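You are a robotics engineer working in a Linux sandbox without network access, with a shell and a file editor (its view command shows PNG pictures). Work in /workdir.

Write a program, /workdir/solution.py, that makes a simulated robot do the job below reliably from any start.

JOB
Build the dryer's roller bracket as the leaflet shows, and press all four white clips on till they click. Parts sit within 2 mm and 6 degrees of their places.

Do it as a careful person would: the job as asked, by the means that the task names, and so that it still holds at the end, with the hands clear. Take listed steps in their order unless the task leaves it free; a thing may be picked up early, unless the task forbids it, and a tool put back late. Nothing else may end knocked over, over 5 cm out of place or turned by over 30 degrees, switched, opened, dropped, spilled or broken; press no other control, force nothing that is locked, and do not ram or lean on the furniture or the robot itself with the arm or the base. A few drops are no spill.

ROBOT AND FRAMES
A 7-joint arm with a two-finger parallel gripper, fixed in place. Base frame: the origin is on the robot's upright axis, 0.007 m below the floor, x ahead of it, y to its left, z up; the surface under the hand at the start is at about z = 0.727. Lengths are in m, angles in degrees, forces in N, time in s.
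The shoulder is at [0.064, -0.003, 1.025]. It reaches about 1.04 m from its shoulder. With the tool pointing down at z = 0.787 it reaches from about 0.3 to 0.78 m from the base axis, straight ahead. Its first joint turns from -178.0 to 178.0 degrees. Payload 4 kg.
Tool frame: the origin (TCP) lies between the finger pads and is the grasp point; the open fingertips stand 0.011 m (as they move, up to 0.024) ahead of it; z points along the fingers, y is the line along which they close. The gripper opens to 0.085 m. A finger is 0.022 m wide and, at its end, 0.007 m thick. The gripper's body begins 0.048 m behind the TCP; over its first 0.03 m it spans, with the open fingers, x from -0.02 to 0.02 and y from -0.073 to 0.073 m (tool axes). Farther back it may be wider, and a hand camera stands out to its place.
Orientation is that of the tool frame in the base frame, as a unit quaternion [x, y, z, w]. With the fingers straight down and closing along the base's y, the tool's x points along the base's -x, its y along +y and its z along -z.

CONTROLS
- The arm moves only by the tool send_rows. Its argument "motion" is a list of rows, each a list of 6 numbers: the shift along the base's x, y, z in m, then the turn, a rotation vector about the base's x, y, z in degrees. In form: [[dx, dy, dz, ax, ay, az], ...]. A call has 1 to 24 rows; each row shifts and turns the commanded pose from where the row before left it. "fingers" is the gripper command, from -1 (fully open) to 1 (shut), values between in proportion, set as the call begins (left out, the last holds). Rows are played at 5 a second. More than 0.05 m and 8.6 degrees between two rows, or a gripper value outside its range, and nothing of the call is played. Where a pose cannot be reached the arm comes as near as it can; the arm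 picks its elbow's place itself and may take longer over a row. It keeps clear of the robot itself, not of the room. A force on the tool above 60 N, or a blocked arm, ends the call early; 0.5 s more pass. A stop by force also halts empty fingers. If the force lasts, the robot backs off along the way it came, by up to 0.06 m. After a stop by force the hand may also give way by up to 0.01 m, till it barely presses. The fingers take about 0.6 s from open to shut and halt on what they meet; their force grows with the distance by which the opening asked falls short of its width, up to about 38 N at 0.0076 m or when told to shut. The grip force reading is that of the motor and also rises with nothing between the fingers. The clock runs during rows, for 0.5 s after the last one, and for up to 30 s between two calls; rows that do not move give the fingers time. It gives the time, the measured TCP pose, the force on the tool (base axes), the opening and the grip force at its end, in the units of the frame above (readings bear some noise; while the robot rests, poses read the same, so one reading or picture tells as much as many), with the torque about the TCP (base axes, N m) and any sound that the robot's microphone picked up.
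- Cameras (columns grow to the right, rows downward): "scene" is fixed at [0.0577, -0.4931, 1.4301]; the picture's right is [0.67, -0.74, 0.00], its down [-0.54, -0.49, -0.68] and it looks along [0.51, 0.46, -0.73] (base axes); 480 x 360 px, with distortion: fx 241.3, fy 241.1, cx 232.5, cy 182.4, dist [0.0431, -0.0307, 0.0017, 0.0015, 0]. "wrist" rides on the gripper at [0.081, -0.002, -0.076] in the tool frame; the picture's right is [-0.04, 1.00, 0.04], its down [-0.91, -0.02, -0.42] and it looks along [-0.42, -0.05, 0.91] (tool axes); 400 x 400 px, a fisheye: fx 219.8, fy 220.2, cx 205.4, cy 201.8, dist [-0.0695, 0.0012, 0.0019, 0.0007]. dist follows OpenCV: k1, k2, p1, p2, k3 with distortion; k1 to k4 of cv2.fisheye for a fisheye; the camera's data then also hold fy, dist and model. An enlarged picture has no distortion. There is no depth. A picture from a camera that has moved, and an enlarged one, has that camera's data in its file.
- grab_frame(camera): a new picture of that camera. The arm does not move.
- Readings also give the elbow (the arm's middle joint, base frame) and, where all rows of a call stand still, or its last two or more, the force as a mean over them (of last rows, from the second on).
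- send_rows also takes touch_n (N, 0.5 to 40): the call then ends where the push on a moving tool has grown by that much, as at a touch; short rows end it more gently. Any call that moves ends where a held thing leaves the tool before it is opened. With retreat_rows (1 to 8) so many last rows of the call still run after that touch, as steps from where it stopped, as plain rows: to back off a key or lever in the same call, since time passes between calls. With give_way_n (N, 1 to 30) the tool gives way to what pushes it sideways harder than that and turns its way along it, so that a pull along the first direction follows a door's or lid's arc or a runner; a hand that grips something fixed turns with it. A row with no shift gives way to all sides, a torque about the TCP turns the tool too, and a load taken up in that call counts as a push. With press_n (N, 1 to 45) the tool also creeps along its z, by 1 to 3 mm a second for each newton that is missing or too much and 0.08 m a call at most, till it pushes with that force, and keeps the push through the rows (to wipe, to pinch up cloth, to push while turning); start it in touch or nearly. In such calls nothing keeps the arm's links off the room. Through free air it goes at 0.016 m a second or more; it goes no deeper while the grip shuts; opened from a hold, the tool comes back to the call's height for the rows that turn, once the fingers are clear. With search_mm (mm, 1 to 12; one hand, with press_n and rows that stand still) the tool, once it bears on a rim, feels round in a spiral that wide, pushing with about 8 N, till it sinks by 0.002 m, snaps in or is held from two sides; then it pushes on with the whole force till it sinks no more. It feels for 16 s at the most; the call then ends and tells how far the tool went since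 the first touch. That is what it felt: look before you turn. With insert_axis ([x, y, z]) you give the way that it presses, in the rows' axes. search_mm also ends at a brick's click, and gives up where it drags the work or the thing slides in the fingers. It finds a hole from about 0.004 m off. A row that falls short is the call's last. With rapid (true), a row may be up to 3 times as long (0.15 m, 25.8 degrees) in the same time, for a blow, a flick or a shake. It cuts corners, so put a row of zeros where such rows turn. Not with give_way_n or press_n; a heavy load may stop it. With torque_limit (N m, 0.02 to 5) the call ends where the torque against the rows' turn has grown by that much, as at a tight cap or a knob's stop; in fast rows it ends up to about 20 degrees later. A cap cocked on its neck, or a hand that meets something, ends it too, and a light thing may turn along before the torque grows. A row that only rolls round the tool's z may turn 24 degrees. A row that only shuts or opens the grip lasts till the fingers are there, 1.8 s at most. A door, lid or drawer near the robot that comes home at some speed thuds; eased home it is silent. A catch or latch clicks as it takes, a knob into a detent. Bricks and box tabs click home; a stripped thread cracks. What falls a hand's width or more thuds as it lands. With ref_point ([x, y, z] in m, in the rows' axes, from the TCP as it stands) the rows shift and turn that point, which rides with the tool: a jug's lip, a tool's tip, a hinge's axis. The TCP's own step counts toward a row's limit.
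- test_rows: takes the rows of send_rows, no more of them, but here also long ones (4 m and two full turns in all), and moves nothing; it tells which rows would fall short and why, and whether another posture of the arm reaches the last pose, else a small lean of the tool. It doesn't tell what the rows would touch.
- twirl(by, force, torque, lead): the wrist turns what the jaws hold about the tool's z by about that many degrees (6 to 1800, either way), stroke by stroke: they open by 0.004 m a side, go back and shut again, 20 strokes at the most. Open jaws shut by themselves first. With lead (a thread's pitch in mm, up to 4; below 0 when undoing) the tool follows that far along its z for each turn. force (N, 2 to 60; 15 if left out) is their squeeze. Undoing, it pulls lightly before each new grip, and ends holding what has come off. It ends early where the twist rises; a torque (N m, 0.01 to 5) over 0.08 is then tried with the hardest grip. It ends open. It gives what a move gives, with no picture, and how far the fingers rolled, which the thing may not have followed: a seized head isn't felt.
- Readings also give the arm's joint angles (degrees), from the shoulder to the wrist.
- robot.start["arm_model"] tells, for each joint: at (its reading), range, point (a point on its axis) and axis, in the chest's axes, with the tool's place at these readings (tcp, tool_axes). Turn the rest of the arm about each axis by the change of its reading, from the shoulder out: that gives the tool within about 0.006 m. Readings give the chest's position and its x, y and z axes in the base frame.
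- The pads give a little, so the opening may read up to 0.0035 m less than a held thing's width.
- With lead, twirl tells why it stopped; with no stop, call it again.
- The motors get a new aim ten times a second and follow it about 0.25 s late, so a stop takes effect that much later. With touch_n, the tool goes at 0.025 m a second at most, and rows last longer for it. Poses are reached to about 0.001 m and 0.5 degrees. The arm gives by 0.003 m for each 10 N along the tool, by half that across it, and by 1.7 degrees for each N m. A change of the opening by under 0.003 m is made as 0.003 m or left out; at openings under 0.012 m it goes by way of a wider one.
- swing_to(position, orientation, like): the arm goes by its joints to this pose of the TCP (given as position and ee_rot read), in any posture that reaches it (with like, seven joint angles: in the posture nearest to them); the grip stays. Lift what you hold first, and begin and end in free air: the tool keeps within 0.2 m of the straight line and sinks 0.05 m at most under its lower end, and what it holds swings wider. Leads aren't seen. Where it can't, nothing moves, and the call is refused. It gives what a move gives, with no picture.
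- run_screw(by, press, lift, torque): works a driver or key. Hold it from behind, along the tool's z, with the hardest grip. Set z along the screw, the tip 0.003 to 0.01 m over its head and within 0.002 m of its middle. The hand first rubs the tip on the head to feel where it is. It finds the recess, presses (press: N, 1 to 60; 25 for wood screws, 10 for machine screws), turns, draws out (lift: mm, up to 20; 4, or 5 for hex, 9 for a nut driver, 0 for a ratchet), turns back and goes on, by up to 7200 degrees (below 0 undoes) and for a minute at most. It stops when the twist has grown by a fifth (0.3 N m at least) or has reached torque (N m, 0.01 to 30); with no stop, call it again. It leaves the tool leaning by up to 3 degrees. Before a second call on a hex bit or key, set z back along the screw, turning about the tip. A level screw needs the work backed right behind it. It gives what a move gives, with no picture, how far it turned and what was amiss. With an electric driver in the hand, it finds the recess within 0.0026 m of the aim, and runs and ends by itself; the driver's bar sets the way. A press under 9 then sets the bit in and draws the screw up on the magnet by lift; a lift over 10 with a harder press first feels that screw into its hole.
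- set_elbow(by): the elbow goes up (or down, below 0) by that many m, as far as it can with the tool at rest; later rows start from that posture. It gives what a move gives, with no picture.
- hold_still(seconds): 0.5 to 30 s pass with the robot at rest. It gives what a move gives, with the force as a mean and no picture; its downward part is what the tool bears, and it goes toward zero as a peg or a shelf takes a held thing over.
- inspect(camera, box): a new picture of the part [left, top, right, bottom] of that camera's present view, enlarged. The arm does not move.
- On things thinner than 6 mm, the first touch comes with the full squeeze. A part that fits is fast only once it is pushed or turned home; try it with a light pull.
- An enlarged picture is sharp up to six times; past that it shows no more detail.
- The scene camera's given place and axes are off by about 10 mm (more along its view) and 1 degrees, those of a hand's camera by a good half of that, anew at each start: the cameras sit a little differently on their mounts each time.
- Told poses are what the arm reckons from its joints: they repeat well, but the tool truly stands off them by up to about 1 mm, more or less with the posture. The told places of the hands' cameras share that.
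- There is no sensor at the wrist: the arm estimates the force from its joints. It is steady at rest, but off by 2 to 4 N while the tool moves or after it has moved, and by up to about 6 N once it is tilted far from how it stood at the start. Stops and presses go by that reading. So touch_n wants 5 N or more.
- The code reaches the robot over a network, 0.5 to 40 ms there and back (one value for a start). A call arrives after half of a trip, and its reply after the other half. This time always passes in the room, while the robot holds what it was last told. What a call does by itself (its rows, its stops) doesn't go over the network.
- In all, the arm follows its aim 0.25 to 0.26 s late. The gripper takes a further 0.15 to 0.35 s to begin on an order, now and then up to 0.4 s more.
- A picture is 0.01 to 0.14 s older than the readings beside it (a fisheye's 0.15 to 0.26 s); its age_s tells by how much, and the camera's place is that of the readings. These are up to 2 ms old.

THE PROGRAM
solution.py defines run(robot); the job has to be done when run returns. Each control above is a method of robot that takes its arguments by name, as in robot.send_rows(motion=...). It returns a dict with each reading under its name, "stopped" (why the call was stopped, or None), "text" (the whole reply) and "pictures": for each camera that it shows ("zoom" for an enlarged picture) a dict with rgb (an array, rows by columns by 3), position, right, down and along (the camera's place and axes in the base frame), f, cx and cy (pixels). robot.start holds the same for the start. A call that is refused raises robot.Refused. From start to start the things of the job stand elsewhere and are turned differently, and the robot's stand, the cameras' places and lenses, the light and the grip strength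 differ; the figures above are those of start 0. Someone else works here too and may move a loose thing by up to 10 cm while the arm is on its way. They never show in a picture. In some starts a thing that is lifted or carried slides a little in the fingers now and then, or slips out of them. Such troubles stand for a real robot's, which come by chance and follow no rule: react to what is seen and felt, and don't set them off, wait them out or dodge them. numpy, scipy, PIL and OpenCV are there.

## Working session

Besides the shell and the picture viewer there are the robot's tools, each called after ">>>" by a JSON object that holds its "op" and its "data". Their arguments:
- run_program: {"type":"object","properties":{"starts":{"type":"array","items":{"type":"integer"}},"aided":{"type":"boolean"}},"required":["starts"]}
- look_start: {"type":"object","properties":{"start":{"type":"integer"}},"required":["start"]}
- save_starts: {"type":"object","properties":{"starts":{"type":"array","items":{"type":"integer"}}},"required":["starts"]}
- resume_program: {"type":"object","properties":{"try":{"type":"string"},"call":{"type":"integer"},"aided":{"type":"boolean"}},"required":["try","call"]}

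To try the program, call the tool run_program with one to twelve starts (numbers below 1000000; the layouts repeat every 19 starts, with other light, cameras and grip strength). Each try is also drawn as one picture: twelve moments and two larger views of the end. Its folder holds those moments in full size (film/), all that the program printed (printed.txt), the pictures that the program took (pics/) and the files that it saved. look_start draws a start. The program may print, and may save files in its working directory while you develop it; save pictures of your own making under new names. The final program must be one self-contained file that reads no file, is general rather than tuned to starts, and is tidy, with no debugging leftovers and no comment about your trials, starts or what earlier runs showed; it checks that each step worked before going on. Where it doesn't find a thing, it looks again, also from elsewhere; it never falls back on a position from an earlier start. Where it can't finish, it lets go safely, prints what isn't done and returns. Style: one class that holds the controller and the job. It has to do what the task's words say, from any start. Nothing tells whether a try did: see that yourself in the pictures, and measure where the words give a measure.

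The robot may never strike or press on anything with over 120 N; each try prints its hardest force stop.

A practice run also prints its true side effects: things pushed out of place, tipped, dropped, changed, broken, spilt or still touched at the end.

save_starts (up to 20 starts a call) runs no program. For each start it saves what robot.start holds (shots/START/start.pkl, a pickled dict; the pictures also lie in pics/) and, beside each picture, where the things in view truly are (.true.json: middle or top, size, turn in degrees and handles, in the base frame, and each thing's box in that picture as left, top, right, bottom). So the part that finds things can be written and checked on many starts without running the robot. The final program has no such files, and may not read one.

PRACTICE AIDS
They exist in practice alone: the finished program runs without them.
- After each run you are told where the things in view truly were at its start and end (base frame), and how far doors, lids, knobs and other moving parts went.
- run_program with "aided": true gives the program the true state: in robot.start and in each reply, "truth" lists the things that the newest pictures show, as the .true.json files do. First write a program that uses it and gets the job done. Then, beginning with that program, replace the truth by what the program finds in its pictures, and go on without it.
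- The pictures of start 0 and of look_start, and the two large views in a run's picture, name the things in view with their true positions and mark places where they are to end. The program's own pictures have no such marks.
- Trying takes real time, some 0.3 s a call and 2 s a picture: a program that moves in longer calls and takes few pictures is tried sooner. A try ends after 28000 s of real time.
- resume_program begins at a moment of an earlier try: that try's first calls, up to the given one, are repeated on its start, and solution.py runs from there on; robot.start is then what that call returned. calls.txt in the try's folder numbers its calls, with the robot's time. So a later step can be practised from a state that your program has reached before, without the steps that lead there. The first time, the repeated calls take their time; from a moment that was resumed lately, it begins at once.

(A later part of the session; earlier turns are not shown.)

View /workdir/v/c4.png

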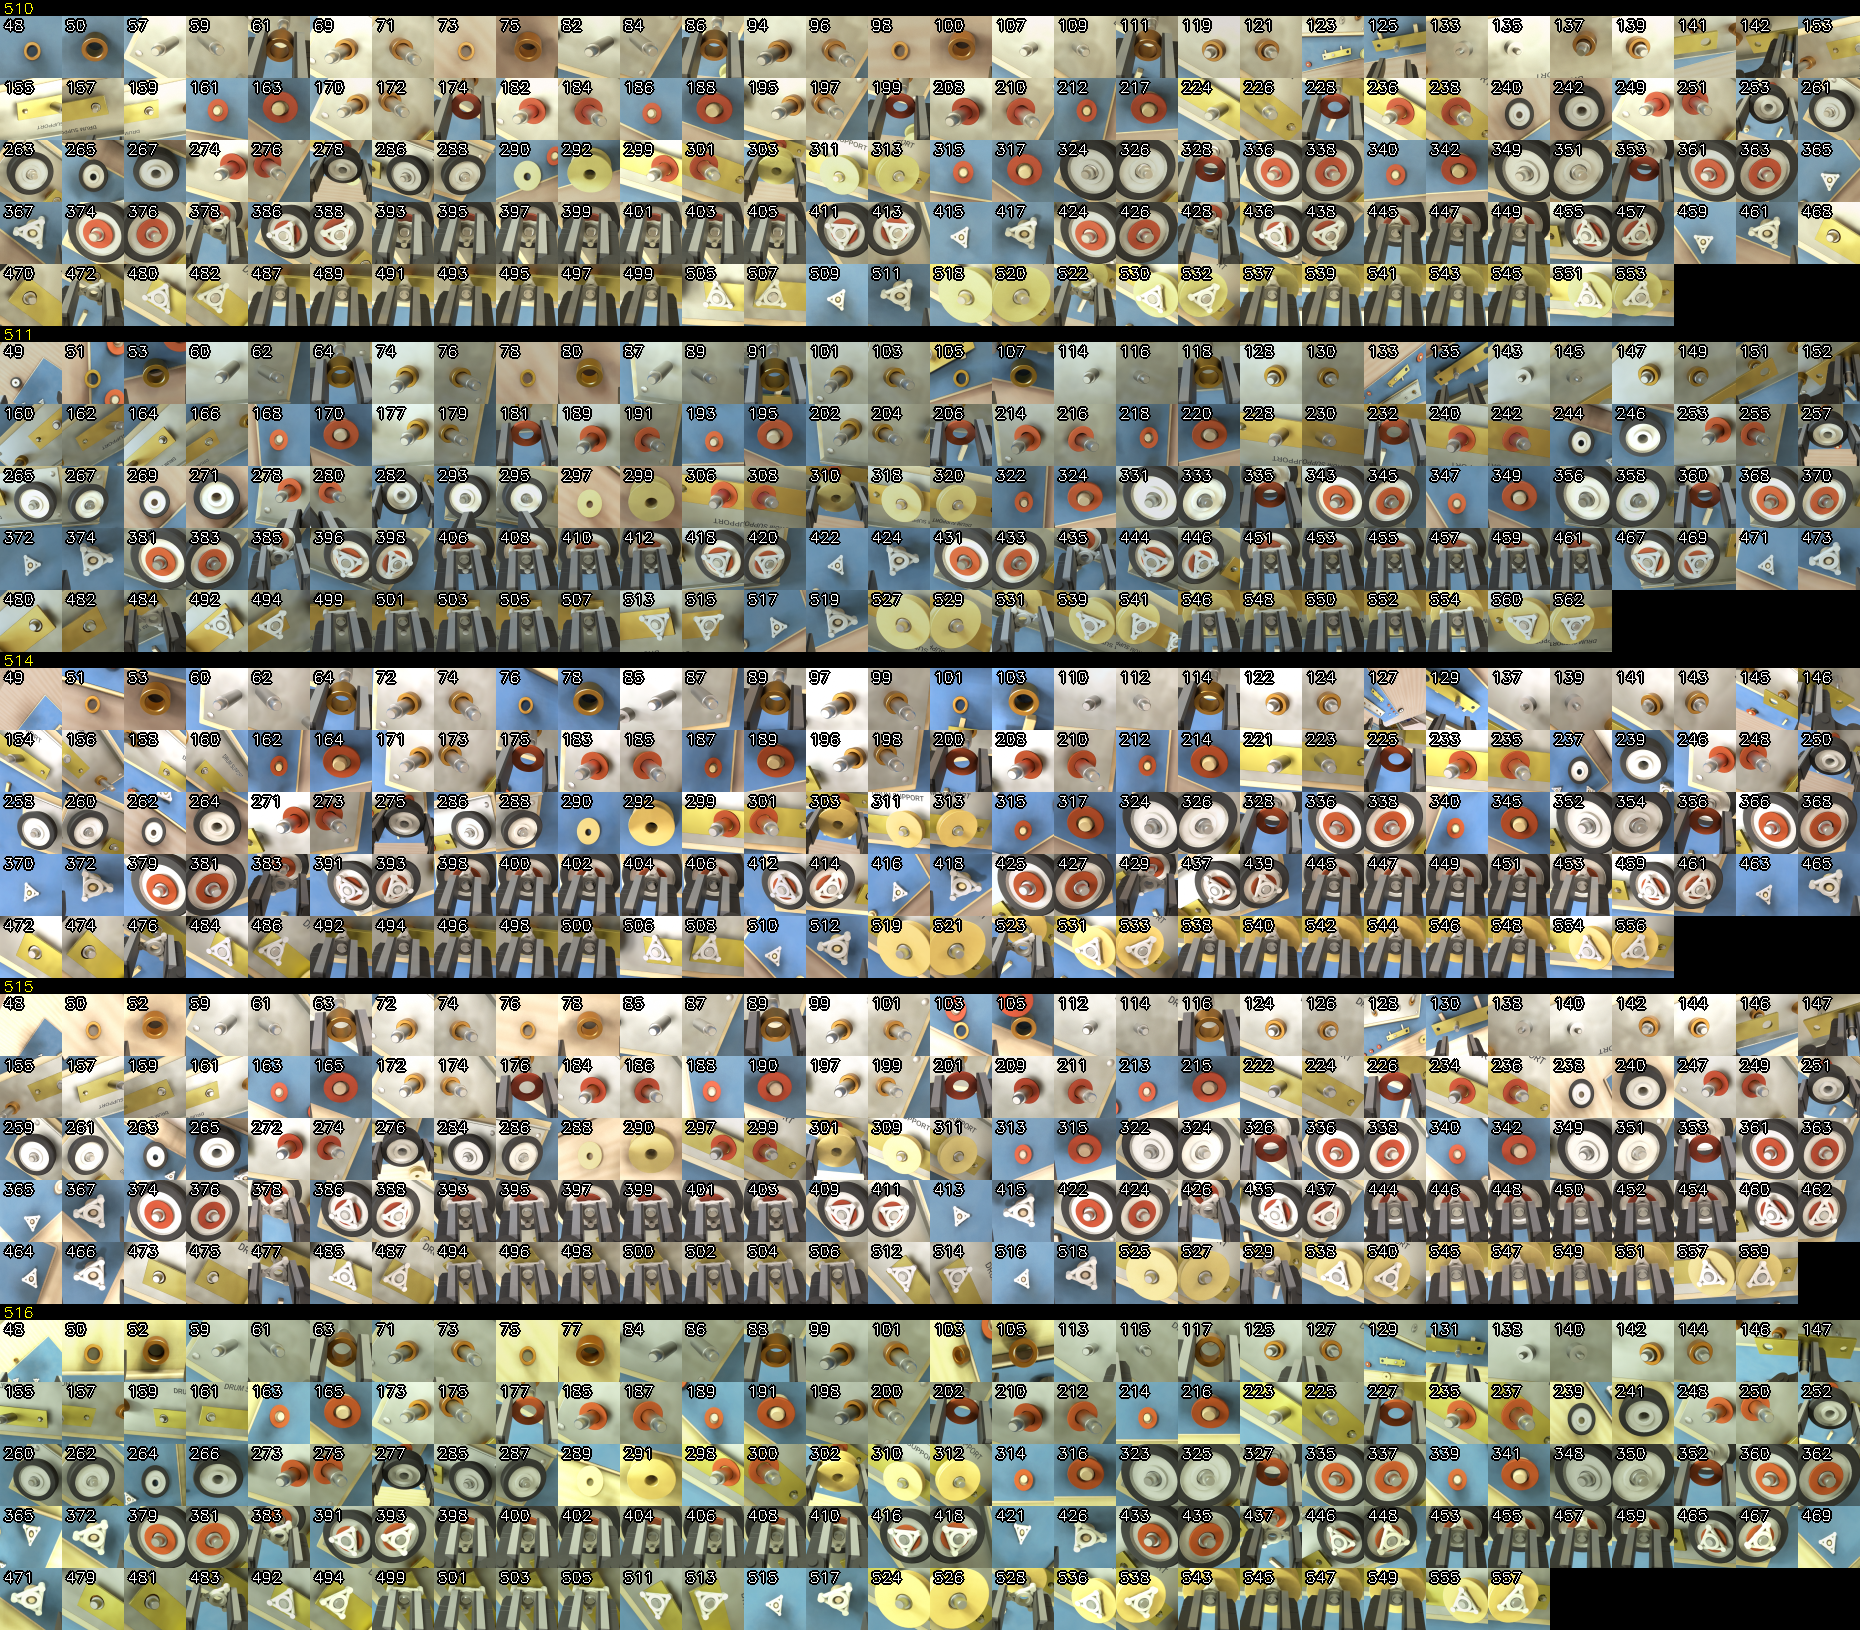

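```bash
cd /workdir && sed -n 1752,1805p solution.py && python3 -c "import solution; print('imports fine')"
```

```text
                    key=self.strain)
        self.travel(shifted(start, 10 * UP), opening=11)
        self.settle(start, 0.5)
        hardest = self.bear_down(step, pose, start)
        self.send([STILL] * 2, opening=20)
        self.withdraw()
        return hardest

    def snap_clip(self, step, pose, clicks):
        """Presses a seated clip till the count of clicks has grown; returns the clip if it has to come off again."""
        clip, refusals = make_part("clip", pose, FOUND), 0
        for _ in range(6):
            if self.clicks == clicks and pose is not None and refusals < 2:
                refusals += self.press_clip(step, pose) > 0.9 * CLIP_FORCE
                pose = self.seated(step, FAINT, MOST_TURN if self.clicks > clicks else MOST_TWIST)
        if self.clicks == clicks:
            clip.upside_down = refusals == 2  # a clip clicks only with its right face up
            return clip
        if pose is None:
            print(f"The clip on the {step.post} has clicked, but was not seen square on its seat.")
        return None

    def assemble(self):
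        for step in STEPS[len(self.done):]:
            self.mount_part(step)
            self.done.append(step)

    def build(self):
        washers = sorted(self.find_mat(), key=lambda point: abs(norm((point - self.shoulder)[:2]) - EASY_REACH))
        if not any(self.calibrate(washer) for washer in washers):
            raise RuntimeError("the camera could not be calibrated")
        if (self.mat.pose[:3, 3] - self.shoulder) @ self.mat.pose[:3, 1] < 0:
            self.mat.pose = self.mat.pose @ pose_at(yaw=180)
        self.survey(NEAR_SURVEY)
        self.assemble()

    def finish(self):
        """Puts down what the hand still holds, and takes the hand well clear."""
        self.withdraw()
        if self.holding():
            self.set_down()
            self.let_go()
        self.stand_clear()


def run(robot):
    builder = BracketBuilder(robot)
    for stage in (builder.build, builder.finish):
        try:
            stage()
        except (RuntimeError, ValueError, robot.Refused) as trouble:
            print(f"Stopped: {trouble}.")
    for kind, post, _ in STEPS[len(builder.done):]:
        print(f"Not done: the {kind} at the {post}.")
imports fine
```

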